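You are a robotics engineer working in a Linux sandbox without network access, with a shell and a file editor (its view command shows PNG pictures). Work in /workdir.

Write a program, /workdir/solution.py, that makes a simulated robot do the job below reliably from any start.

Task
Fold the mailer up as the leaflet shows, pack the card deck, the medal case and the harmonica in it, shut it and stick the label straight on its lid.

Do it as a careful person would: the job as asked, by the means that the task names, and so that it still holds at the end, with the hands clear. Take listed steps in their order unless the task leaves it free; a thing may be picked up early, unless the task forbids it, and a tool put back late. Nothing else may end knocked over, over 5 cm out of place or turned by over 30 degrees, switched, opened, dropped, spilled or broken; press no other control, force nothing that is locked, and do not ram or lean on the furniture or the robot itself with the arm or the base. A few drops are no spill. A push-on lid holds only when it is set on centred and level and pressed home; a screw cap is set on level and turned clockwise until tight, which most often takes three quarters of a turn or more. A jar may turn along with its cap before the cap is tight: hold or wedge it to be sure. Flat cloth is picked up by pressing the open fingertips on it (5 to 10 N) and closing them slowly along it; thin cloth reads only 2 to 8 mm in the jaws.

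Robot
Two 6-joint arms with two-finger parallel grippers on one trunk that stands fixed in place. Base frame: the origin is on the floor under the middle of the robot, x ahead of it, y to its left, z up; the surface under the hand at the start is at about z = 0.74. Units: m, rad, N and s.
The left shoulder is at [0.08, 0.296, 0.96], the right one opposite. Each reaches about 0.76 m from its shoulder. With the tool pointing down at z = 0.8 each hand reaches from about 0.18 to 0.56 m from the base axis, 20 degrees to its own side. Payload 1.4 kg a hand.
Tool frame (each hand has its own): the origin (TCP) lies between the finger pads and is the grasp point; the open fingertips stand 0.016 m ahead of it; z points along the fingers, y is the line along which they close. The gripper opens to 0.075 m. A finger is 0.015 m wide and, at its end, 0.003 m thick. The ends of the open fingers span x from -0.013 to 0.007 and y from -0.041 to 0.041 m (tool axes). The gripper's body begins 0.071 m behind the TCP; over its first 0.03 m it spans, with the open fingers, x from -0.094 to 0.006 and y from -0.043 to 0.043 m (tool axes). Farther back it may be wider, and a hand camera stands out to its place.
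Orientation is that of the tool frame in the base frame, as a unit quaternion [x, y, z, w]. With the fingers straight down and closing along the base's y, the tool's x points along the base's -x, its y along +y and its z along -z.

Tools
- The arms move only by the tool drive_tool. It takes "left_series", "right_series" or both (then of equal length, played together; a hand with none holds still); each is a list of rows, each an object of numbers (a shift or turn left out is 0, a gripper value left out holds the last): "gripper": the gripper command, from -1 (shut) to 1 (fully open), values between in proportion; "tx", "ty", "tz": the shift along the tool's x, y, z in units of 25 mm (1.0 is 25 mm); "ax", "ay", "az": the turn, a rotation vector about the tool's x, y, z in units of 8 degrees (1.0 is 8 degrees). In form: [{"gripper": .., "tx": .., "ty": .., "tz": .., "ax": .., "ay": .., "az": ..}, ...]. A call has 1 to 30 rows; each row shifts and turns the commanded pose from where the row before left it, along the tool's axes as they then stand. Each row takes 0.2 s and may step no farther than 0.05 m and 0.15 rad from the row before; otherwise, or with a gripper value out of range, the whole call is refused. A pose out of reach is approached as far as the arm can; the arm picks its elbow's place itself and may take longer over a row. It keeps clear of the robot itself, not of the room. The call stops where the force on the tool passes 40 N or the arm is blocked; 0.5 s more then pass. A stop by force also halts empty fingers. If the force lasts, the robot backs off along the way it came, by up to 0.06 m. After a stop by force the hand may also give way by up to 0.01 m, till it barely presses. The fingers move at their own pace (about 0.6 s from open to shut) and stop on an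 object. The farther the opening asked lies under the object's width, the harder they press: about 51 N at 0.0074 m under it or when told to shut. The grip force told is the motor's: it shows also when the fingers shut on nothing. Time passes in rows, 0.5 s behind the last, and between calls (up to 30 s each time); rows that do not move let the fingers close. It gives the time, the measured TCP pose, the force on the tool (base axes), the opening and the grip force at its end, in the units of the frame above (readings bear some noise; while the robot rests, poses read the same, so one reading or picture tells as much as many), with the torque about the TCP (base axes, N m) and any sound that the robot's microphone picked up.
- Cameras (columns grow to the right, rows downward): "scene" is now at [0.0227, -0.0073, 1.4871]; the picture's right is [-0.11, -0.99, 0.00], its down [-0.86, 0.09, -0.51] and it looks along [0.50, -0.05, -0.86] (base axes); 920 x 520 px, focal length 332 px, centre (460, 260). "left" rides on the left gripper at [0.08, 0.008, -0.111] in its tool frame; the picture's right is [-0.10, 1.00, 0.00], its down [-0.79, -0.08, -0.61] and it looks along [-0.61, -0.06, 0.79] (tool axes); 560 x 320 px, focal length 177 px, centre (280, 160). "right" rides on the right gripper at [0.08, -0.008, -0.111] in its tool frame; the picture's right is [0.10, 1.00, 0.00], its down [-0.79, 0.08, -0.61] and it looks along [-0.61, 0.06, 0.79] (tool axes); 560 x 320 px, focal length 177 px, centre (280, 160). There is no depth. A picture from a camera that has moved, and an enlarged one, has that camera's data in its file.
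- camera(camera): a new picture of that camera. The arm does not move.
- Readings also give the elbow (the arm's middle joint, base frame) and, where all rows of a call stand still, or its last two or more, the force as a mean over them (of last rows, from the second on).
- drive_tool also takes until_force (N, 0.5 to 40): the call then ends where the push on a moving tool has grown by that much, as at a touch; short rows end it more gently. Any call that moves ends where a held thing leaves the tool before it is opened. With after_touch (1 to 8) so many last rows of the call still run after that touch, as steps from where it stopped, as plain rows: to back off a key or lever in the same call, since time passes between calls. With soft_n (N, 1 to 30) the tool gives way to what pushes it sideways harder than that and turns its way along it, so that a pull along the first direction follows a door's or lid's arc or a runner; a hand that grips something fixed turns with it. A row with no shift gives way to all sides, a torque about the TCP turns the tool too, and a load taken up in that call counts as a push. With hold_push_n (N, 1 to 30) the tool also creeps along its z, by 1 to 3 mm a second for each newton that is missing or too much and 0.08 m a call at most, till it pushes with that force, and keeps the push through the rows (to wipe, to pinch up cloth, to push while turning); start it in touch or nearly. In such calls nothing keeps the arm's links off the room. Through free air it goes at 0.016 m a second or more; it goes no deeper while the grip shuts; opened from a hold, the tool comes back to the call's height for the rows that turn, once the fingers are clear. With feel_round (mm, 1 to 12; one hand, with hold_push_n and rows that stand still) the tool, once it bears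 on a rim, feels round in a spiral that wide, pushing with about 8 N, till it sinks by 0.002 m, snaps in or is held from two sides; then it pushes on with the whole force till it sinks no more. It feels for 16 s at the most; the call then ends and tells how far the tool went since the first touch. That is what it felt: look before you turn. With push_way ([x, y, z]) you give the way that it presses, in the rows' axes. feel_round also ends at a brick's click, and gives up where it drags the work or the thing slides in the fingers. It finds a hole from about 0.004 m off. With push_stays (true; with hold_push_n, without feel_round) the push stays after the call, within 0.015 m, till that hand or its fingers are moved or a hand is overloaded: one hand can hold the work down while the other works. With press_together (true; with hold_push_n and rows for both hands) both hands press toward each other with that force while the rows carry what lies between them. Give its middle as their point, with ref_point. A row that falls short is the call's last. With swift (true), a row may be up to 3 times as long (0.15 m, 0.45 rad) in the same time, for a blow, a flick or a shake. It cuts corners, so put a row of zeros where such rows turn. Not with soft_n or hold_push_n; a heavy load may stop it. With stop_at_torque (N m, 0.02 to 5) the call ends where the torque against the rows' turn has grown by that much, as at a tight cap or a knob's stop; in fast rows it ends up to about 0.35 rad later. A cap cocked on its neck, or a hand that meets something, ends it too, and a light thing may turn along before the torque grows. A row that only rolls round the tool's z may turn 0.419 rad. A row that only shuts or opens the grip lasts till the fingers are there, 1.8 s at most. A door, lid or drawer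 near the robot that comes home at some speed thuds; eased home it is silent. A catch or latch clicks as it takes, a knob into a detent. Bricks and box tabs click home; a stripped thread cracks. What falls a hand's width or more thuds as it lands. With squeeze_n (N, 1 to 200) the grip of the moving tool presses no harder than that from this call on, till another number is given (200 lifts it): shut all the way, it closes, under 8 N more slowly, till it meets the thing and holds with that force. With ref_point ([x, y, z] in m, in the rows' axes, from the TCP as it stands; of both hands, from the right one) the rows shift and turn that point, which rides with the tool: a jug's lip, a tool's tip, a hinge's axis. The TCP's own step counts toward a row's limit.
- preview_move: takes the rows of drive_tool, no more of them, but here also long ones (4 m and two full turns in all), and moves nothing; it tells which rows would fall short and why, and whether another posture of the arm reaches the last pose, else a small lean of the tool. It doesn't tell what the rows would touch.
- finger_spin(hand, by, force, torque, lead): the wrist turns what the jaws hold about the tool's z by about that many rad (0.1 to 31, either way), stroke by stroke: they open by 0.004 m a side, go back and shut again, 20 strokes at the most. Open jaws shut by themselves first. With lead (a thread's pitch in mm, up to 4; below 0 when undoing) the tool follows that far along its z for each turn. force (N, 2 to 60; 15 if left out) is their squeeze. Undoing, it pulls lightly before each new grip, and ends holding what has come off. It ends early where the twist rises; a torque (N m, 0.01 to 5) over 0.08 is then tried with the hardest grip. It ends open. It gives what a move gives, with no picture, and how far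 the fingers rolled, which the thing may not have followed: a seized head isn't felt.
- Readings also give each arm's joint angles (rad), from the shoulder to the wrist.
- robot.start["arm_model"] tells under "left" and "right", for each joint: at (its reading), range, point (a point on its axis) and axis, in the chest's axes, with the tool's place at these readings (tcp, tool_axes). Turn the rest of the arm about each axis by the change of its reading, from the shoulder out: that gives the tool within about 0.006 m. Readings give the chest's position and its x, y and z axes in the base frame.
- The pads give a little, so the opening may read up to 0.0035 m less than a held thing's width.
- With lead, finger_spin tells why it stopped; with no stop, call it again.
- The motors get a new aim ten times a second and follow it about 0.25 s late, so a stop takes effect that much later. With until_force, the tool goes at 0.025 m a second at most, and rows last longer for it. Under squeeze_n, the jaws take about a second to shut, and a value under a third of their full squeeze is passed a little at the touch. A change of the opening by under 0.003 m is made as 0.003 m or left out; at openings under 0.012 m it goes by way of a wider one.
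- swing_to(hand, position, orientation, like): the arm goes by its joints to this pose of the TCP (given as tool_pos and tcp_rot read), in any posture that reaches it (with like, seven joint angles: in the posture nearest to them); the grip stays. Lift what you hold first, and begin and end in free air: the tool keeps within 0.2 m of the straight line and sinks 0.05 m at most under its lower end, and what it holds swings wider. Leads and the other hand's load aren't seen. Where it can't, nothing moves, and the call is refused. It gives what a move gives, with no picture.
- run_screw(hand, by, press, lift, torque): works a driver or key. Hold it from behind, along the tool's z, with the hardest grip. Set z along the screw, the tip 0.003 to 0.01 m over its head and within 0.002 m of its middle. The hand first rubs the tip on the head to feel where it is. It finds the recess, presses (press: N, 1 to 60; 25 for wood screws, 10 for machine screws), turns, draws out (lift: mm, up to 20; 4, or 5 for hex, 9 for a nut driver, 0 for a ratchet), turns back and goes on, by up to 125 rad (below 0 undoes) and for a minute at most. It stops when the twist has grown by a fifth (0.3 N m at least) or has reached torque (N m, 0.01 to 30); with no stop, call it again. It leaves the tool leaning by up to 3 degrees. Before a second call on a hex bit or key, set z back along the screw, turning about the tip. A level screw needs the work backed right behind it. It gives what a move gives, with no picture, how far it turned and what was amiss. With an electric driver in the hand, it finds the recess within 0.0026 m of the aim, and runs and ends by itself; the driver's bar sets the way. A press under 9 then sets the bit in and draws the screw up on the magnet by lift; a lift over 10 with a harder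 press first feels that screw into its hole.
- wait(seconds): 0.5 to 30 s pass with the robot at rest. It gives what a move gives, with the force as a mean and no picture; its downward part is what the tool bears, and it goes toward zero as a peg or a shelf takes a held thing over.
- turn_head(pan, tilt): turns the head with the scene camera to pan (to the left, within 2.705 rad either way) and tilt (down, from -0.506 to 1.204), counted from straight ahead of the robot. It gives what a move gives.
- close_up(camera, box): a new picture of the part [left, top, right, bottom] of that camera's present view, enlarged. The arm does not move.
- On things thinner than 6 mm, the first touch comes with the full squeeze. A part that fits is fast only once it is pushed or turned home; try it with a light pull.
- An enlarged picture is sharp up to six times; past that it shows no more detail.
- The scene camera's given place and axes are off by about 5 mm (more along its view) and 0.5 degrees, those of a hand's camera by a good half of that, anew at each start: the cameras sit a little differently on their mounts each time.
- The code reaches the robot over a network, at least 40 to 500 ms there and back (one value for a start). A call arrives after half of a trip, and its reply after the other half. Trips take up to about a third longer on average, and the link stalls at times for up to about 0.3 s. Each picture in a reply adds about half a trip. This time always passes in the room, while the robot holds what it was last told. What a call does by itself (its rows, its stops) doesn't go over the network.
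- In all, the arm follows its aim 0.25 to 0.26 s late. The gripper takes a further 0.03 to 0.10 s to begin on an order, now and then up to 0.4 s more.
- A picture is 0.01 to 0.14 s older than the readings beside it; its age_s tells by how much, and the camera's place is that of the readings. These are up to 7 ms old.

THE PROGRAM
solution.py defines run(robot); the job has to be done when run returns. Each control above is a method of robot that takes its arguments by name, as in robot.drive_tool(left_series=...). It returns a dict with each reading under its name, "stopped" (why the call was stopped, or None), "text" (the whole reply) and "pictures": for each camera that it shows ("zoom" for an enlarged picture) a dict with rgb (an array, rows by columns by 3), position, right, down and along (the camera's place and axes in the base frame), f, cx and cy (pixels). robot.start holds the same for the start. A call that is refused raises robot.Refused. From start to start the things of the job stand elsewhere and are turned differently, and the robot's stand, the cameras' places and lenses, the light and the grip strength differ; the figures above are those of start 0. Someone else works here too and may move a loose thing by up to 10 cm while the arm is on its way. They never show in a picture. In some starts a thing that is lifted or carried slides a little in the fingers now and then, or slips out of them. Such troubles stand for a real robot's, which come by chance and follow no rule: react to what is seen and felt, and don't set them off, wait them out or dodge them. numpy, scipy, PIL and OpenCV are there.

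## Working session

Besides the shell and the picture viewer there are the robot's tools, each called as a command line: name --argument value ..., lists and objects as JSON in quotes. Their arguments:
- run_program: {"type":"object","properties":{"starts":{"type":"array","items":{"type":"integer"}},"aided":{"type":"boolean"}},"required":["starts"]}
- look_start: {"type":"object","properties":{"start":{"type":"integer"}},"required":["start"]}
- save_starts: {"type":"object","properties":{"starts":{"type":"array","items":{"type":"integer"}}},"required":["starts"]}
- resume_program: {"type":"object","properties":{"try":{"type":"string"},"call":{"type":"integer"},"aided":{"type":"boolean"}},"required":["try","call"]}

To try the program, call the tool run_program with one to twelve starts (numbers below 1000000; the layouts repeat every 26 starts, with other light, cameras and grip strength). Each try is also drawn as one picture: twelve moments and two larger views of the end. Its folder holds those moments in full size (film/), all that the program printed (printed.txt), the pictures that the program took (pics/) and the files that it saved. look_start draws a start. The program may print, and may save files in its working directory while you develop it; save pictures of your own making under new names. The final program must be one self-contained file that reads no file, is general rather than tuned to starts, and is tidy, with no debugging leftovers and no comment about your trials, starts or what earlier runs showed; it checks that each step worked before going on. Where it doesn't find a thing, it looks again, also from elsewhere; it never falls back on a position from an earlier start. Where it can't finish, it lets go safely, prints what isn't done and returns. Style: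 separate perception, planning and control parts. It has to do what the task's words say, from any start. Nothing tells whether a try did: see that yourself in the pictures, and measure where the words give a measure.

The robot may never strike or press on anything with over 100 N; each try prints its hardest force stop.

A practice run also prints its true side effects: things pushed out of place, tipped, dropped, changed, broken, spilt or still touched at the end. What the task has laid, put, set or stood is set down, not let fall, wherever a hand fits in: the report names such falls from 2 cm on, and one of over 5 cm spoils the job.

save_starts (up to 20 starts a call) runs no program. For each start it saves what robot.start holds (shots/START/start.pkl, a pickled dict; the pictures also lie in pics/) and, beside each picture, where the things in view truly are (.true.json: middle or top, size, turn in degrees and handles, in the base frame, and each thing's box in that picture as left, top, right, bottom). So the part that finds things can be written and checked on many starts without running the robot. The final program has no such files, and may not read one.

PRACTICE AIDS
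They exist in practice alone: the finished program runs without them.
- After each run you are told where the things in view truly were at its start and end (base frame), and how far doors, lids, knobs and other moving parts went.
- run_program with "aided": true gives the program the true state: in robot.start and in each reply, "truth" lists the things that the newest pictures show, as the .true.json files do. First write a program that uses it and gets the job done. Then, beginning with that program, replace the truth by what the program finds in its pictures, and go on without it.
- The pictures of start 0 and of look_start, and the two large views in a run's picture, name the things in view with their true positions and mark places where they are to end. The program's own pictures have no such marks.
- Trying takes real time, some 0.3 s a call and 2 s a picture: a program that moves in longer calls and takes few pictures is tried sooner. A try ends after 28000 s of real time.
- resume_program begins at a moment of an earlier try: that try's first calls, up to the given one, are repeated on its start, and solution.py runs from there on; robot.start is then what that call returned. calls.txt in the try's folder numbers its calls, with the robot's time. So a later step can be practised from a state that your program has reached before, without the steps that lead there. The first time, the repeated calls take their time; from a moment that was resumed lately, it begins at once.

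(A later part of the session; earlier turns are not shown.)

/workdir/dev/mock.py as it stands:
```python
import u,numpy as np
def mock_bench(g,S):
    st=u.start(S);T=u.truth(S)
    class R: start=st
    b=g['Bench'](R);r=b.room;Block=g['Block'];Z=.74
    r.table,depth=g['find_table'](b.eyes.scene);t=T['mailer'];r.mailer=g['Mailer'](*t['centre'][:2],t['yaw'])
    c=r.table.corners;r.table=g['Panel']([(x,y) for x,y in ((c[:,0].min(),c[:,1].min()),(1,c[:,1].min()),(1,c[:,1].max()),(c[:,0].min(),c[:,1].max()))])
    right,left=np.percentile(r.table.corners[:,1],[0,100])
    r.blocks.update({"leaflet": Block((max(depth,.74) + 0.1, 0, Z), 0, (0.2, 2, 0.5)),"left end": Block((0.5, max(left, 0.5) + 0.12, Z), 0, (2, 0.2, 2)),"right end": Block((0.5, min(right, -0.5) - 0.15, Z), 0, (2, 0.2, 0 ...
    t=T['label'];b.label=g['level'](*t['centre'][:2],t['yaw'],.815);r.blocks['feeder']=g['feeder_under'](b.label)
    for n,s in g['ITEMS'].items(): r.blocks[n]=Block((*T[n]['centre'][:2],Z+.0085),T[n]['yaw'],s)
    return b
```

```bash
cd /workdir && wc -l src/*.py dev/*.py && cat dev/dry.py && cat dev/dryfix.py && cat dev/h2.py
```

```text
    84 src/a_geo.py
   160 src/b_arm.py
   179 src/c_mailer.py
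    91 src/d1_view.py
   147 src/d2_track.py
   145 src/d3_things.py
    78 src/d4_calib.py
    36 src/d5_eyes.py
   266 src/e1_room.py
   207 src/e2_strokes.py
    84 src/e3_lid.py
    44 src/e4_label.py
   260 src/e5_layout.py
   166 src/f_control.py
    85 src/g1_bench.py
    92 src/g2_survey.py
   118 src/g3_items.py
   222 src/g4_walls.py
   100 src/g5_lid.py
    81 src/g6_label.py
    61 src/h_run.py
    10 dev/armm.py
    12 dev/base0.py
    64 dev/cal0.py
    29 dev/cal1.py
     1 dev/cal12.py
     1 dev/cal12n.py
    46 dev/cal2.py
    25 dev/cal3.py
    34 dev/cal4.py
    18 dev/cal5.py
    14 dev/chk.py
    19 dev/col.py
    52 dev/ctl0.py
    57 dev/ctl1.py
    52 dev/ctl2.py
    39 dev/dry.py
     9 dev/dryfix.py
    17 dev/ds.py
    27 dev/e1.py
    26 dev/e2.py
    32 dev/e3.py
    27 dev/fake.py
   125 dev/h.py
   137 dev/h2.py
    44 dev/kin.py
    21 dev/lay.py
    10 dev/lib.py
    12 dev/mock.py
    58 dev/p1.py
     9 dev/pc1.py
     8 dev/pc2.py
     9 dev/q1.py
     8 dev/q2.py
     7 dev/q3.py
    27 dev/q4.py
    12 dev/sheet.py
    39 dev/sph.py
    22 dev/t.py
    13 dev/tint.py
    13 dev/tr0.py
    16 dev/tr1.py
    29 dev/u.py
  3936 total
"""Dry run of solution.py: ideal robot, perception faked."""
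import sys,os,re,io,time,numpy as np;sys.path.insert(0,'/workdir/dev');import u
from mock import mock_bench
from scipy.spatial.transform import Rotation as Ro
class R:
    class Refused(Exception): pass
    def __init__(s,S): s.start=u.start(S);s.r={k:v for k,v in s.start.items() if k not in('truth','pictures')};s.rows=0;s.r['text']='';s.w={'left':0,'right':0}
    def drive_tool(s,**k):
        for h in('left','right'):
            for w in k.get(h+'_series') or []:
                A=Ro.from_quat(s.r[h+'_tcp_rot']);t=np.array([w.get(a,0) for a in('tx','ty','tz')])*.025;v=np.radians([w.get(a,0)*8 for a in('ax','ay','az')])
                assert np.linalg.norm(t)<=.05 and np.linalg.norm(v)<=.15
                s.r[h+'_tool_pos']=list(s.r[h+'_tool_pos']+A.apply(t));s.r[h+'_tcp_rot']=list((A*Ro.from_rotvec(v)).as_quat());s.rows+=1
                if 'gripper' in w:
                    if (w['gripper']+1)/2*.075>s.w[h]+.002 and s.r[h+'_width']<=s.w[h]: s.w[h]=0
                    s.r[h+'_width']=max(s.w[h],(w['gripper']+1)/2*.075)
        return dict(s.r)
    def __getattr__(s,n): return lambda **k:dict(s.r,pictures=s.start['pictures'])
os.makedirs('/tmp/dry%d'%os.getpid(),exist_ok=True);os.chdir('/tmp/dry%d'%os.getpid())
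pat=sys.argv[2] if len(sys.argv)>2 else 'FAILED|File|Setback|Error'
for S in eval(sys.argv[1]):
    g={};exec(compile(open('/workdir/solution.py').read(),'solution.py','exec'),g);g.pop('STATE',0);r=R(S);m=mock_bench(g,S);t0=time.time()
    def find_mailer(b): b.room.table,b.room.blocks,b.room.mailer,b.label=m.room.table,m.room.blocks,m.room.mailer,m.label
    g['STEPS']=(('',find_mailer),('',lambda b:0),('',lambda b:0))+g['STEPS'][3:]
    sight=lambda *a:True
    g['sight_thing']=sight;g['find_blank']=lambda v:(None,1);g['measure_blank']=lambda b,r:0
    for n in('overview','close_up','from_hand'): setattr(g['Eyes'],n,lambda s,*a:s.scene)
    g['fit_mailer']=lambda v,m,s:(m,s*0,0)
    pd=g['plan_drag']
    def plan_drag(room,st):
        t=pd(room,st);g['NEXT']=t and st[len(t['left'])-1];return t
    g['plan_drag']=plan_drag;da=g['drag_along']
    def drag(b,t,*a): da(b,t,*a);b.room.mailer=g['NEXT']
    g['drag_along']=drag;rel=g['Bench'].release;di=g['draw_item']
    def draw(b,n):
        di(b,n);B=b.room.blocks[n];b.room.blocks[n]=g['Block'](B.centre-[.1,0,0],B.yaw,B.size)
    g['draw_item']=draw
    exec(open('/workdir/dev/dryfix.py').read(),g)
    g['run'](r);print(S,'rows',r.rows,'t%.0f'%(time.time()-t0),'|'.join(l.strip() for l in open('log.txt') if re.search(pat,l))[-600:],flush=True)
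_grip=Controller.grip
def grip(s,side,force):
    if force==12:
        p=place(s.hands[side].pose,TIP);bl=BENCH[0].room.blocks
        s.robot._r.w[side]=ITEMS[min((n for n in ITEMS if n in bl),key=lambda n:np.linalg.norm(bl[n].centre-p))][1]
    _grip(s,side,force)
Controller.grip=grip
BENCH=[];_mb=make_bench
def make_bench(r): BENCH.append(_mb(r));return BENCH[0]


# ---------------------------------------------------------------- dev harness
import pickle, base64, time, traceback
np.set_printoptions(suppress=True, linewidth=200)
LOG = open('log.txt', 'w')
def log(*a): print(*a, file=LOG, flush=True)
def mm(v): return np.round(np.asarray(v) * 1e3, 1) if np.ndim(v) else round(float(v) * 1e3, 1)
def short(n): return ''.join(w[0] for w in n.split()).upper() if n != 'lid' else 'LID'
class Spy:
    def __init__(s, robot, n0=0):
        s._r = robot; s.start = robot.start; s.Refused = robot.Refused; s.n = n0; s.T = {}; s.fresh = {}; s.last = robot.start; s.seen = set(); s.pics = 0
        s.note(robot.start)
    def note(s, r):
        t = r.get('truth') or []
        if isinstance(t, dict): t = t.get('things', [])
        if t: s.fresh = {x['name']: x for x in t}; s.T.update(s.fresh)
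        for l in r.get('text', '').split('\n'):
            if l.strip() and not l.startswith(('time', 'left_', 'right_', 'chest', 'head pan', 'left joints allow', 'right joints allow', 'taken')) and 'of its own' not in l and 'pic' not in l:
                log('   TEXT', s.n, l[:200])
        if r.get('stopped'): log('   STOP', s.n, r['stopped'])
    def __getattr__(s, name):
        f = getattr(s._r, name)
        def call(**k):
            try: r = f(**k)
            except s.Refused as e: log('   REFUSED', s.n, name, str(e)[:200]); raise
            s.n += 1; s.note(r); s.pics += name in ('camera', 'close_up')
            if 'left_tool_pos' in r: s.last = r
            return r
        return call
def freeze(o, memo):
    if isinstance(o, Spy): return ('@robot',)
    if isinstance(o, dict): return {k: freeze(v, memo) for k, v in o.items()}
    if isinstance(o, list): return [freeze(v, memo) for v in o]
    if type(o).__name__ in globals() and hasattr(o, '__dict__'):
        if id(o) in memo: return ('@ref', id(o))
        memo[id(o)] = 1
        return ('@obj', id(o), type(o).__name__, {k: freeze(v, memo) for k, v in vars(o).items() if not (isinstance(o, View) and np.size(v) > 999)})
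    return o
def thaw(o, memo):
    if isinstance(o, dict): return {k: thaw(v, memo) for k, v in o.items()}
    if isinstance(o, list): return [thaw(v, memo) for v in o]
    if isinstance(o, tuple) and len(o) and isinstance(o[0], str) and o[0][0] == '@':
        if o[0] == '@robot': return memo['robot']
        if o[0] == '@obj':
            x = memo[o[1]] = object.__new__(globals()[o[2]]); vars(x).update(thaw(o[3], memo))
        return memo[o[1]]
    return o
def checkpoint(b, name):
    pickle.dump({'n': b.robot.n, 'T': b.robot.T, 'name': name, 'bench': freeze(b, {})}, open(f'cp_{name}.pkl', 'wb'))
    log('CHECKPOINT', name, b.robot.n, 'pics', b.robot.pics, 't %.0f' % b.robot.last.get('time', 0), 'cpu %.0f' % time.process_time())
def make_bench(robot):
    if 'STATE' not in globals(): return Bench(Spy(robot))
    st = pickle.loads(base64.b64decode(STATE)); spy = Spy(robot, st['n']); spy.T = st['T']
    return thaw(st['bench'], {'robot': spy})
def log_things(b):
    T = b.robot.T
    for n, P, per in [('mailer', b.mailer.pose, 360), ('label', b.label, 360)] + [(n, b.room.blocks[n].pose, 180) for n in ITEMS if n in b.room.blocks]:
        if n in T and P is not None: log('  THING', n, np.round(P[:2, 3], 3), '%.0f' % yaw_of(P), 'err', mm(P[:2, 3] - T[n]['centre'][:2]), '%.1f' % wrap(yaw_of(P) - T[n]['yaw'], per))
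def angles_text(m, T, doubt=None, fresh=()):
    out = []
    for n in CREASES:
        t = T.get('mailer ' + n, {}).get('now') if 'mailer ' + n in fresh else None; a = m.angles[n]
        if n in (doubt or {}) or (t is not None and abs(t - a) > 3) or (t is None and doubt is None and abs(a) > 3):
            out.append('%s=%.0f' % (short(n), a) + ('' if t is None else '(%.0f)' % t) + ('?%.0f' % doubt[n] if n in (doubt or {}) and doubt[n] > 2 else ''))
    return ' '.join(out)
_look = Bench.look
def look(s, expected=None, hands=(), slid=0.004):
    fresh = set(); note = s.robot.note
    def note2(r): note(r); fresh.update(s.robot.fresh)
    s.robot.note = note2; before = s.mailer; doubt, wrong = _look(s, expected, hands, slid); del s.robot.note; m = s.mailer; t = s.robot.T.get('mailer')
    log('  LOOK', s.robot.n, '%.3f %.3f %.1f' % (m.x, m.y, m.yaw), 'e%+.0f,%+.0f,%+.1f' % (*mm(np.subtract((m.x, m.y), t['centre'][:2])), wrap(m.yaw - t['yaw'])) if t else '', 'w%.2f' % wrong, angles_text(m, s.robot.T, {n: doubt[n] for n in expected or {}}, fresh))
    keep(s, 1 + len(hands))
    return doubt, wrong
Bench.look = look
def trace(name, show=lambda r, *a: ''):
    f = globals()[name]
    def g(*a, **k):
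        b = next((x for x in a if isinstance(x, Bench)), None); n = b.robot.n if b else ''
        r = f(*a, **k); log(' ', name, n, *[x for x in a if isinstance(x, str)], show(r, *a)); return r
    globals()[name] = g
def vec(v): return '(' + ' '.join('%.2f' % x for x in v) + ')'
trace('plan_transfer', lambda r, *a: '%s m%.0f to %s' % (r[0], r[3] * 1e3, vec(r[2][:2, 3])))
trace('plan_pokes', lambda r, *a: 'm%.0f' % (r[1] * 1e3))
trace('plan_stations', lambda r, *a: ' '.join(vec(m.numbers()[:3]) for m in r[0].values()))
trace('measure_blank', lambda r, b, m: '%.3f %.3f %.1f' % tuple(b.mailer.numbers()[:3]) + ' w%.2f' % r[1])
trace('plan_drag', lambda r, room, st: r and '%d/%d span %.2f to %s' % (len(r['left']), len(st), np.linalg.norm(r['left'][0] - r['right'][0]), vec(st[len(r['left']) - 1].numbers()[:3])))
trace('plan_hold', lambda r, *a: r[0] and 'F%.0f o%.0f m%.0f' % (-r[0].force[2], r[0].opening * 1e3, r[1] * 1e3))
trace('plan_label', lambda r, *a: '%s %s %s %s' % (*r[:3], vec(r[3].numbers()[:3])))
trace('label_on_lid', lambda r, b: (r is not None and '%s %.1f' % (mm(r[:2, 3]), yaw_of(r)), {k: v for k, v in b.robot.T.get('label', {}).items() if k in ('centre', 'yaw', 'tilt', 'foot_top_z')}))
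trace('find_item', lambda r, *a: '%s %.0f s%.2f' % (vec(r[0].centre[:2]), r[0].yaw, r[1]))
for _n in ('draw_item', 'move_item', 'straighten_back_wall'): trace(_n)
_view = View.__init__
def view_init(s, picture, *a): _view(s, picture, *a); s.rgb = picture['rgb']; SHOWN.append(s); del SHOWN[:-3]
View.__init__ = view_init; SHOWN = []; BENCHES = []
def overlay(v, b):
    im = np.ascontiguousarray((255 * (v.rgb[..., ::-1] / 255.) ** .8).astype(np.uint8)); k = 920 / im.shape[1]; im = cv2.resize(im, (920, 520), interpolation=cv2.INTER_CUBIC)
    def dots(P, c):
        for p in v.pixels(P[(P - v.eye) @ v.pose[:3, 2] > .02]): cv2.circle(im, tuple(int(x) for x in np.clip((p + .5) * k, -9, 999)), 1, c, -1)
    F = stacked_frames(b.mailer.numbers()); P = np.einsum('nij,nj->ni', F[RIM.panel][:, :3, :3], RIM.points) + F[RIM.panel][:, :3, 3]
    dots(P[nearness(F, v.eye, P - v.eye) < 1 + .004 / np.linalg.norm(P - v.eye, axis=1)], (255, 255, 0))
    for h in b.hands.values(): dots(place(h.pose, [TIP + [x, y * h.opening / 2, 0] for x in (-.005, 0, .005) for y in (-1, 1)]), (0, 0, 255))
    return im
def keep(b, count):
    if not isinstance(b.robot._r.start.get('truth'), type(None)) or 1:
        for i, v in enumerate(SHOWN[-count:]): cv2.imwrite('ov_%03d_%d.jpg' % (b.robot.n, i), overlay(v, b), [1, 85])
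def snap(b, *cams):
    for c in cams: b.eyes.from_hand(c) if c in SIDES else b.eyes.close_up(b.mailer.point(0, 0, .05), .16) if isinstance(c, str) else b.eyes.close_up(c, .06)
    keep(b, len(cams)); log('  SNAP', b.robot.n, angles_text(b.mailer, b.robot.T, None, b.robot.fresh))
def st(b, side, tag=''):
    h = b.hands[side]; I = inverse(b.mailer.pose); r = lambda v: '(' + ' '.join('%.0f' % x for x in v) + ')'
    log(f"   {b.robot.n:3d} {tag} {side[0]} at{r(1e3 * place(I, place(h.pose, h.goal.point)))} miss{r(1e3 * I[:3, :3] @ h.miss())} F{r(I[:3, :3] @ h.force())} w{h.opening * 1e3:.0f}")
_follow = Controller.follow; VERBOSE = [0]
def follow(s, pace=0.008, **paths):
    _follow(s, pace, **paths)
    if VERBOSE[0] and BENCHES:
        name = [f.name for f in traceback.extract_stack() if f.name not in ('follow', 'move', 'g')][-1]
        for side in paths: st(BENCHES[-1], side, name)
Controller.follow = follow
_init = Setback.__init__
def setback_init(s, *a):
    Exception.__init__(s, *a); log('  SETBACK', BENCHES[-1].robot.n if BENCHES else '', *a, '<', ' '.join(f.name for f in traceback.extract_stack()[-7:-1] if f.name not in ('g', '<lambda>', 'follow', 'move', 'play', 'go', 'run', 'carry_out')))
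Setback.__init__ = setback_init
def go(robot, last=99, tries=None):
    global TRIES
    TRIES = tries or TRIES
    b = make_bench(robot); BENCHES.append(b); k0 = int(pickle.loads(base64.b64decode(STATE))['name'].split('_')[0]) if 'STATE' in globals() else 0
    vars(b).setdefault('carried', None)
    if b.stations and 'lid' not in b.stations: b.stations['lid'] = Mailer(.425, 0, -90)
    try:
        for k, (name, step, creases) in enumerate(STEPS[:last + 1]):
            if k < k0: continue
            if k > max(2, k0): checkpoint(b, str(k))
            log('==', k, name); trouble = carry_out(b, step, creases)
            if trouble: log('GAVE UP', k, trouble); print('GAVE UP', k, trouble); b.stand_back(); return
        checkpoint(b, str(k + 1)); print('DONE', k)
    except Exception: log('FAILED', b.robot.n, ''.join(l for l in traceback.format_exc().splitlines(True) if not l.startswith('    '))[-700:]); print('CRASH', k)
```

```bash
cd /workdir && cat src/a_geo.py src/b_arm.py src/c_mailer.py
```

```text
from contextlib import suppress

import numpy as np
import cv2
from scipy.ndimage import map_coordinates
from scipy.optimize import least_squares
from scipy.spatial.transform import Rotation

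# ======================================================================
# Geometry
# ======================================================================

EX, EY, EZ = np.eye(3)
SIDES = ("left", "right")
TABLE_Z = 0.74


def unit(v):
    v = np.asarray(v, float)
    return v / np.maximum(np.linalg.norm(v, axis=-1, keepdims=True), 1e-12)


def dot(a, b):
    return np.sum(a * b, axis=-1)


def rotation(vector):
    """Rotation matrix of a rotation vector (rad); also for a stack of them."""
    return Rotation.from_rotvec(vector).as_matrix()


def rotation_vector(matrix):
    return Rotation.from_matrix(matrix).as_rotvec()


def turned(axis, degrees):
    """Matrix of a turn about a unit axis; also for a stack of angles."""
    x, y, z = axis
    cross = np.array([[0, -z, y], [z, 0, -x], [-y, x, 0]], float)
    angle = np.radians(degrees)[..., None, None]
    return np.eye(3) + np.sin(angle) * cross + (1 - np.cos(angle)) * cross @ cross


def frame(axes=np.eye(3), origin=(0, 0, 0)):
    """Homogeneous transform; axes and origin may be stacks."""
    axes, origin = np.asarray(axes, float), np.asarray(origin, float)
    result = np.zeros(np.broadcast_shapes(axes.shape[:-2], origin.shape[:-1]) + (4, 4))
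    result[..., :3, :3] = axes
    result[..., :3, 3] = origin
    result[..., 3, 3] = 1
    return result


def inverse(T):
    axes = np.swapaxes(T[..., :3, :3], -1, -2)
    return frame(axes, -(axes @ T[..., :3, 3:])[..., 0])


def place(T, points):
    """Points given in the frame T, in the frame that T is given in."""
    points = np.asarray(points, float)
    if points.ndim == 1:
        return T[..., :3, :3] @ points + T[..., :3, 3]
    return points @ np.swapaxes(T[..., :3, :3], -1, -2) + T[..., None, :3, 3]


def level(x, y, yaw, z=TABLE_Z):
    """The frame of a thing that lies level; also for stacks."""
    return frame(turned(EZ, yaw), np.stack(np.broadcast_arrays(x, y, z), -1))


def yaw_of(T):
    return np.degrees(np.arctan2(T[..., 1, 0], T[..., 0, 0]))


def ramp(rows, step):
    """Rows filled in between the given ones, about `step` apart in their first column."""
    rows = np.array(rows, float)
    firsts = np.linspace(rows[0, 0], rows[-1, 0], int((rows[-1, 0] - rows[0, 0]) / step) + 2)
    return np.transpose([np.interp(firsts, rows[:, 0], column) for column in rows.T])


def wrap(degrees, period=360):
    return (degrees + period / 2) % period - period / 2


# ======================================================================
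# Model of an arm
# ======================================================================

UPPER_ARM, FOREARM, FOREARM_OFFSET, WRIST_LINK = 0.264, 0.245, 0.060, 0.074
SHOULDER_OFFSET = 0.020
TCP_FROM_WRIST = np.array([0.044, 0.0, 0.1664])
USED_JOINTS = [0, 1, 3, 4, 5, 6]
LINK_MASSES = (1.47, 0.98, 0.47, 0.40, 0.60)
JOINT_STIFFNESS = np.array([80.0, 80.0, 80.0, 10.0, 10.0, 10.0])
JOINT_LAG = np.array([0.0025, 0.005, 0.003, 0.002, 0.004, 0.0035])
TIP = np.array([0.001, 0.0, 0.016])
WIDE_OPEN = 0.075

# Spread of an arm's errors: joint zeros, tilt and shift of its foot, shift and turn of its camera, sag.
ERROR_SPREAD = np.repeat([0.04, 0.04, 0.014, 0.009, 0.003, 0.005, 0.003, 0.003], 3)


def capsule_spheres(capsules):
    """Rows (link, x, y, z, radius) that fill capsules given as (link, end, end, radius)."""
    rows = []
    for link, a, b, radius in capsules:
        count = int(np.ceil(np.linalg.norm(np.subtract(a, b)) / max(radius, 0.008))) + 1
        rows += [(link, *centre, radius) for centre in np.linspace(a, b, count)]
    return np.array(rows)


BODY_SPHERES = capsule_spheres(
    [(5, (x, -0.029, -0.086), (x, 0.029, -0.086), 0.018) for x in (-0.078, -0.055, -0.033, -0.010)]
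    + [(5, (-0.01, 0, -0.115), (0.07, 0, -0.118), 0.010), (5, (0.087, 0, -0.12), (0.087, 0, -0.12), 0.021),
       (4, (0, 0, 0), (0, 0, 0.06), 0.034), (3, (-0.04, 0, 0.074), (-0.066, 0, 0.074), 0.039),
       (3, (-0.04, 0, 0.03), (-0.05, 0, 0.06), 0.027), (3, (0, -0.02, 0), (0, 0.02, 0), 0.034),
       (2, (-0.055, 0, 0.02), (-0.06, 0, 0.22), 0.037), (2, (0, -0.02, 0), (0, 0.02, 0), 0.042),
       (1, (0, 0, 0.12), (0, 0, 0.24), 0.04)])

# A finger is a wedge: by height z, the far end of its slanted edge and its half thickness.
FINGER_SPHERES = capsule_spheres(
    [(5, (0.006 - r, r, z), (far + r, r, z), r) for z, far, r in (
        (0.0145, -0.005, 0.0015), (0.008, -0.012, 0.0025), (0.0, -0.020, 0.0037), (-0.01, -0.030, 0.0052),
        (-0.021, -0.041, 0.0068), (-0.034, -0.054, 0.0087), (-0.047, -0.073, 0.0105), (-0.06, -0.094, 0.0125))])
NO_LOAD = np.zeros((0, 5))


class Arm:
    """Kinematics of one arm. Joint angles and poses may be stacks."""

    def __init__(self, start, side):
        self.side = side
        model = start["arm_model"][side]
        self.limits = np.array(model["range"])[USED_JOINTS]
        points = np.array(model["point"]) + start["chest position"]
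        self.base = np.array([points[0][0], points[0][1], points[1][2]])
        self.errors = np.zeros(len(ERROR_SPREAD))
        self.load = NO_LOAD

    def links(self, q):
        """Frames of the turret, upper arm, forearm, wrist link, wrist and tool."""
        q = np.asarray(q, float)
        zero = np.zeros_like(q[..., 0])
        out = np.stack([np.cos(q[..., 0]), -np.sin(q[..., 0]), zero], -1)
        across = np.stack([np.sin(q[..., 0]), np.cos(q[..., 0]), zero], -1)

        def pitched(angle):
            c, s = np.cos(angle)[..., None], np.sin(angle)[..., None]
            return out * c - EZ * s, out * s + EZ * c

        def axes(x, y, z):
            return np.stack([x, y, z], -1)

        x2, z2 = pitched(q[..., 1])
        x3, z3 = pitched(q[..., 1] + q[..., 2])
        x4, z4 = pitched(q[..., 1] + q[..., 2] + q[..., 3])
        shoulder = self.base + SHOULDER_OFFSET * out
        elbow = shoulder + UPPER_ARM * z2
        knuckle = elbow + FOREARM * z3 - FOREARM_OFFSET * x3
        wrist = knuckle + WRIST_LINK * z4
        c5, s5, c6, s6 = (f(q[..., j, None]) for j in (4, 5) for f in (np.cos, np.sin))
        z5, y5 = z4 * s5 - across * c5, across * s5 + z4 * c5
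        tool = axes(x4 * c6 - y5 * s6, x4 * s6 + y5 * c6, z5)
        all_axes = [axes(out, across, EZ + 0 * out), axes(x2, across, z2), axes(x3, across, z3),
                    axes(x4, across, z4), axes(x4, y5, z5), tool]
        origins = [self.base + 0 * out, shoulder, elbow, knuckle, wrist, wrist + tool @ TCP_FROM_WRIST]
        return frame(np.stack(all_axes, -3), np.stack(origins, -2))

    def tool(self, q):
        return self.links(q)[..., 5, :, :]

    def solve(self, T):
        """Joint angles for tool poses, and how far inside its limits the arm then is (rad)."""
        x, z = T[..., :3, 0], T[..., :3, 2]
        wrist = T[..., :3, 3] - T[..., :3, :3] @ TCP_FROM_WRIST - self.base
        q1 = -np.arctan2(wrist[..., 1], wrist[..., 0])
        out = np.stack([np.cos(q1), -np.sin(q1), 0 * q1], -1)
        across = np.stack([np.sin(q1), np.cos(q1), 0 * q1], -1)
        pitch = np.arctan2(dot(z, out), z[..., 2]) % (2 * np.pi)
        q5 = np.arccos(np.clip(-dot(z, across), -1, 1))
        x4 = out * np.cos(pitch)[..., None] - EZ * np.sin(pitch)[..., None]
        q6 = np.arctan2(-dot(x, np.cross(z, x4)), dot(x, x4))
        r = dot(wrist, out) - SHOULDER_OFFSET - WRIST_LINK * np.sin(pitch)
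        h = wrist[..., 2] - WRIST_LINK * np.cos(pitch)
        lower = np.hypot(FOREARM, FOREARM_OFFSET)
        cosine = (r * r + h * h - UPPER_ARM ** 2 - lower ** 2) / (2 * UPPER_ARM * lower)
        bend = np.arccos(np.clip(cosine, -1, 1))
        q2 = np.arctan2(r, h) - np.arctan2(lower * np.sin(bend), UPPER_ARM + lower * np.cos(bend))
        q3 = bend + np.arctan2(FOREARM_OFFSET, FOREARM)
        q = np.stack([q1, q2, q3, pitch - q2 - q3, q5, q6], -1)
        slack = np.minimum(q - self.limits[:, 0], self.limits[:, 1] - q).min(-1)
        return q, np.minimum(slack, (0.985 - cosine) * 2)

    def jacobian(self, q, point=(0, 0, 0)):
        """Rates of a tool point's place and of the tool's turn, by joint."""
        L = self.links(q)
        axes = np.stack([-L[..., 0, :3, 2], L[..., 1, :3, 1], L[..., 2, :3, 1], L[..., 3, :3, 1],
                         -L[..., 4, :3, 0], -L[..., 5, :3, 2]], -2)
        arms = place(L[..., 5, :, :], point)[..., None, :] - L[..., :3, 3][..., [0, 1, 2, 3, 4, 4], :]
        return np.swapaxes(np.concatenate([np.cross(axes, arms), axes], -1), -1, -2)

    def weight_torques(self, q):
        """Torque of the arm's own weight on each joint (N m)."""
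        L = self.links(q)
        origins = L[..., :3, 3]
        centres = [(origins[..., 1, :] + origins[..., 2, :]) / 2, (origins[..., 2, :] + origins[..., 3, :]) / 2,
                   (origins[..., 3, :] + origins[..., 4, :]) / 2, origins[..., 4, :],
                   place(L[..., 5, :, :], [-0.04, 0, -0.1])]
        axes = [L[..., 1, :3, 1], L[..., 2, :3, 1], L[..., 3, :3, 1], -L[..., 4, :3, 0], -L[..., 5, :3, 2]]
        torques = np.zeros(np.shape(q))
        for j, pivot in enumerate((1, 2, 3, 4, 4)):
            for mass, centre in zip(LINK_MASSES[j:], centres[j:]):
                lever = centre - origins[..., pivot, :]
                torques[..., j + 1] += 9.81 * mass * dot(np.cross(lever, -EZ), axes[j])
        return torques

    def mount(self, errors):
        """How the arm's foot truly stands, against where it is said to stand."""
        tilt = rotation(errors[6:9])
        return frame(tilt, self.base + errors[9:12] - tilt @ self.base)

    def true_links(self, q, errors=None):
        errors = self.errors if errors is None else errors
        bent = q + errors[:6] + errors[18:24] * self.weight_torques(q)
        return self.mount(errors) @ self.links(bent)

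    def true_tool(self, q, errors=None):
        return self.true_links(q, errors)[..., 5, :, :]

    def reach(self, T):
        """Motor angles that truly bring the tool to T, and the slack to the limits."""
        bent, stretch = self.solve(inverse(self.mount(self.errors)) @ T)
        q = bent - self.errors[:6] - self.errors[18:24] * self.weight_torques(bent)
        stretch = np.minimum(stretch, self.solve(self.tool(q))[1])
        return q, stretch

    def spheres(self, q, opening):
        """Centres and radii of spheres that cover the arm; the fingers' come first."""
        fingers = np.concatenate([(FINGER_SPHERES + [0, 0, opening / 2, 0, 0]) * [1, 1, s, 1, 1] for s in (1, -1)])
        table = np.concatenate([fingers, BODY_SPHERES, self.load])
        L = self.true_links(q)[..., table[:, 0].astype(int), :, :]
        return (L[..., :3, :3] @ table[:, 1:4, None])[..., 0] + L[..., :3, 3], table[:, 4]


# ======================================================================
# Model of the mailer and of the room
# ======================================================================

CARD = 0.003
SIGN = {"left": -1, "right": 1}
OTHER = {"left": "right", "right": "left"}


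class Panel:
    """A convex piece of the blank, in the flat blank's axes: x right, y toward the lid, z up."""

    def __init__(self, corners, parent=None, hinge=(0, 0), outward=(1, 0)):
        corners = np.array(corners, float)
        if cv2.contourArea(corners.astype(np.float32), oriented=True) < 0:
            corners = corners[::-1]
        self.corners = np.c_[corners, np.zeros(len(corners))]
        self.normals = unit(np.cross(np.roll(self.corners, -1, 0) - self.corners, EZ))
        self.parent = parent
        self.hinge = np.array([*hinge, 0.0])
        self.outward = np.array([*outward, 0.0])
        self.axis = np.cross(self.outward, EZ)

    def outside(self, points):
        """How far points lie outside the outline, seen along the panel's normal."""
        return (points @ self.normals.T - dot(self.corners, self.normals)).max(-1)


def blank_panels():
    def both_ways(half):
        return half + [(-x, y) for x, y in half[::-1]]

    panels = {
        "base": Panel(both_ways([(0.0983, -0.059), (0.0983, 0.059)])),
        "front wall": Panel(both_ways([(0.095, -0.1315), (0.095, -0.059)]), "base", (0, -0.059), (0, -1)),
        "back wall": Panel(both_ways([(0.095, 0.059), (0.095, 0.132)]), "base", (0, 0.059), (0, 1)),
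        "lid": Panel(both_ways([(0.0868, 0.132), (0.0868, 0.2469)]), "back wall", (0, 0.132), (0, 1)),
        "tuck flap": Panel(both_ways([(0.0822, 0.2469), (0.0822, 0.2935), (0.0763, 0.3076), (0.0622, 0.3135)]),
                           "lid", (0, 0.2469), (0, 1))}
    ear = [(0.095, 0.0625), (0.146, 0.0625), (0.149, 0.0655), (0.149, 0.115), (0.123, 0.128), (0.095, 0.130)]
    wing = [(0.0868, 0.1335), (0.105, 0.137), (0.120, 0.146), (0.136, 0.163), (0.150, 0.183), (0.150, 0.2175),
            (0.0868, 0.240)]

    def strip(near, far, near_half, far_half):
        return [(near, -near_half), (far, -far_half), (far, far_half), (near, near_half)]

    for side, s in SIGN.items():
        for name, corners, parent, hinge in (
                ("front ear", [(x, -y) for x, y in ear], "front wall", 0.095),
                ("back ear", ear, "back wall", 0.095),
                ("lid wing", wing, "lid", 0.0868),
                ("outer wall", strip(0.0983, 0.1713, 0.0605, 0.0605), "base", 0.0983),
                ("wall top", strip(0.1713, 0.1782, 0.0565, 0.0565), side + " outer wall", 0.1713),
                ("inner wall", strip(0.1782, 0.2487, 0.0565, 0.054), side + " wall top", 0.1782)):
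            panels[f"{side} {name}"] = Panel([(s * x, y) for x, y in corners], parent, (s * hinge, 0), (s, 0))
    return panels


PANELS = blank_panels()
CREASES = [name for name in PANELS if name != "base"]


def off_blank(points):
    """How far points lie outside the flat blank."""
    return np.min([panel.outside(points) for panel in PANELS.values()], axis=0)


class Rim:
    """Points along the rims of all panels, with their panel's number and the ways along and out of the rim."""

    def __init__(self, step):
        rows = []
        for number, panel in enumerate(PANELS.values()):
            for a, b, out in zip(panel.corners, np.roll(panel.corners, -1, 0), panel.normals):
                count = max(1, round(np.linalg.norm(b - a) / step))
                rows += [(number, a + (b - a) * (k + 0.5) / count, unit(b - a), out) for k in range(count)]
        self.panel, self.points, self.along, self.out = (np.array(column) for column in zip(*rows))
        x, y = np.abs(self.points[:, 0]), self.points[:, 1]
        self.plain = ~((x < 0.014) & (y < -0.13) | (x > 0.248) & (np.abs(np.abs(y) - 0.0315) < 0.014))
        self.cut = off_blank(self.points + 0.0007 * self.out) > 0
        self.open = self.plain & (off_blank(self.points + 0.009 * self.out) > 0.007)


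RIM = Rim(0.008)
OUTLINE = RIM.points[RIM.cut]


def spots_on(names, step, inset=0.0):
    """A grid of points on some panels of the flat blank."""
    grid = np.stack(np.meshgrid(np.arange(-0.27, 0.27, step), np.arange(-0.12, 0.32, step), 0.0), -1).reshape(-1, 3)
    return grid[np.min([PANELS[name].outside(grid) for name in names], axis=0) < -inset]


class Mailer:
    """Where the mailer lies and how far each crease is folded (degrees); the numbers may be stacks."""

    def __init__(self, x, y, yaw, angles=None):
        self.x, self.y, self.yaw = x, y, yaw
        self.angles = dict(angles or dict.fromkeys(CREASES, 0.0))
        self.pose = level(x, y, yaw, TABLE_Z + CARD / 2)

    @staticmethod
    def of(numbers):
        x, y, yaw, *angles = np.moveaxis(numbers, -1, 0)
        return Mailer(x, y, yaw, zip(CREASES, angles))

    def numbers(self):
        return np.array([self.x, self.y, self.yaw, *(self.angles[name] for name in CREASES)], float)

    def folded(self, angles):
        return Mailer(self.x, self.y, self.yaw, {**self.angles, **angles})

    def moved(self, x, y, yaw):
        return Mailer(x, y, yaw, self.angles)

    def on_front_wall(self, angle):
        """The mailer rocked up by an angle about the crease of its front wall, which stays on the table."""
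        rocked = self.folded({"front wall": angle})
        rocked.pose = rocked.pose @ inverse(rocked.frames()["front wall"]) @ rocked.pose
        return rocked

    def frames(self):
        """For each panel, the transform from the flat blank's axes to the room."""
        frames = {"base": self.pose}
        for name in CREASES:
            panel = PANELS[name]
            fold = turned(panel.axis, self.angles[name])
            frames[name] = frames[panel.parent] @ frame(fold, panel.hinge - fold @ panel.hinge)
        return frames

    def lying(self):
        """The panels that lie flat on the table."""
        return [name for name, T in self.frames().items() if T[2, 2] > 0.998 and T[2, 3] < TABLE_Z + 0.02]

    def point(self, x, y, z):
        return place(self.pose, [x, y, z])

    def way(self, x, y, z):
        return self.pose[:3, :3] @ unit([x, y, z])

    def distance(self, points, skip=()):
        """Distance of points from the card."""
        nearest = np.full(points.shape[:-1], np.inf)
        for name, T in self.frames().items():
            if name not in skip:
                local = (points - T[:3, 3]) @ T[:3, :3]
                across = np.abs(local[..., 2]) - CARD / 2
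                along = PANELS[name].outside(local)
                gap = np.hypot(np.maximum(across, 0), np.maximum(along, 0)) + np.minimum(np.maximum(across, along), 0)
                nearest = np.minimum(nearest, gap)
        return nearest


class Block:
    """An upright box: an item, the feeder, the leaflet's stand, the robot's platform."""

    def __init__(self, centre, yaw, size):
        self.centre, self.yaw, self.size = np.array(centre, float), yaw, np.array(size, float)
        self.pose = frame(turned(EZ, yaw), self.centre)

    def distance(self, points):
        beyond = np.abs((points - self.centre) @ self.pose[:3, :3]) - self.size / 2
        return np.linalg.norm(np.maximum(beyond, 0), axis=-1) + np.minimum(beyond.max(-1), 0)

    def corners(self):
        return place(self.pose, np.array([(x, y, z) for x in (-1, 1) for y in (-1, 1) for z in (-1, 1)]) * self.size / 2)


def feeder_under(label):
    return Block(place(label, [0, 0.038, -0.0375]), yaw_of(label), (0.12, 0.118, 0.075))


ITEMS = {"card deck": (0.088, 0.056, 0.017), "medal case": (0.08, 0.05, 0.017), "harmonica": (0.102, 0.027, 0.017)}
LABEL = (0.07, 0.09)
LABEL_Z = TABLE_Z + 0.075
PLATFORM = Block((-0.05, 0, 0.885), 0, (0.41, 0.84, 0.045))
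TRUNK = Block((-0.03, 0, 1.1), 0, (0.18, 0.14, 0.9))
```

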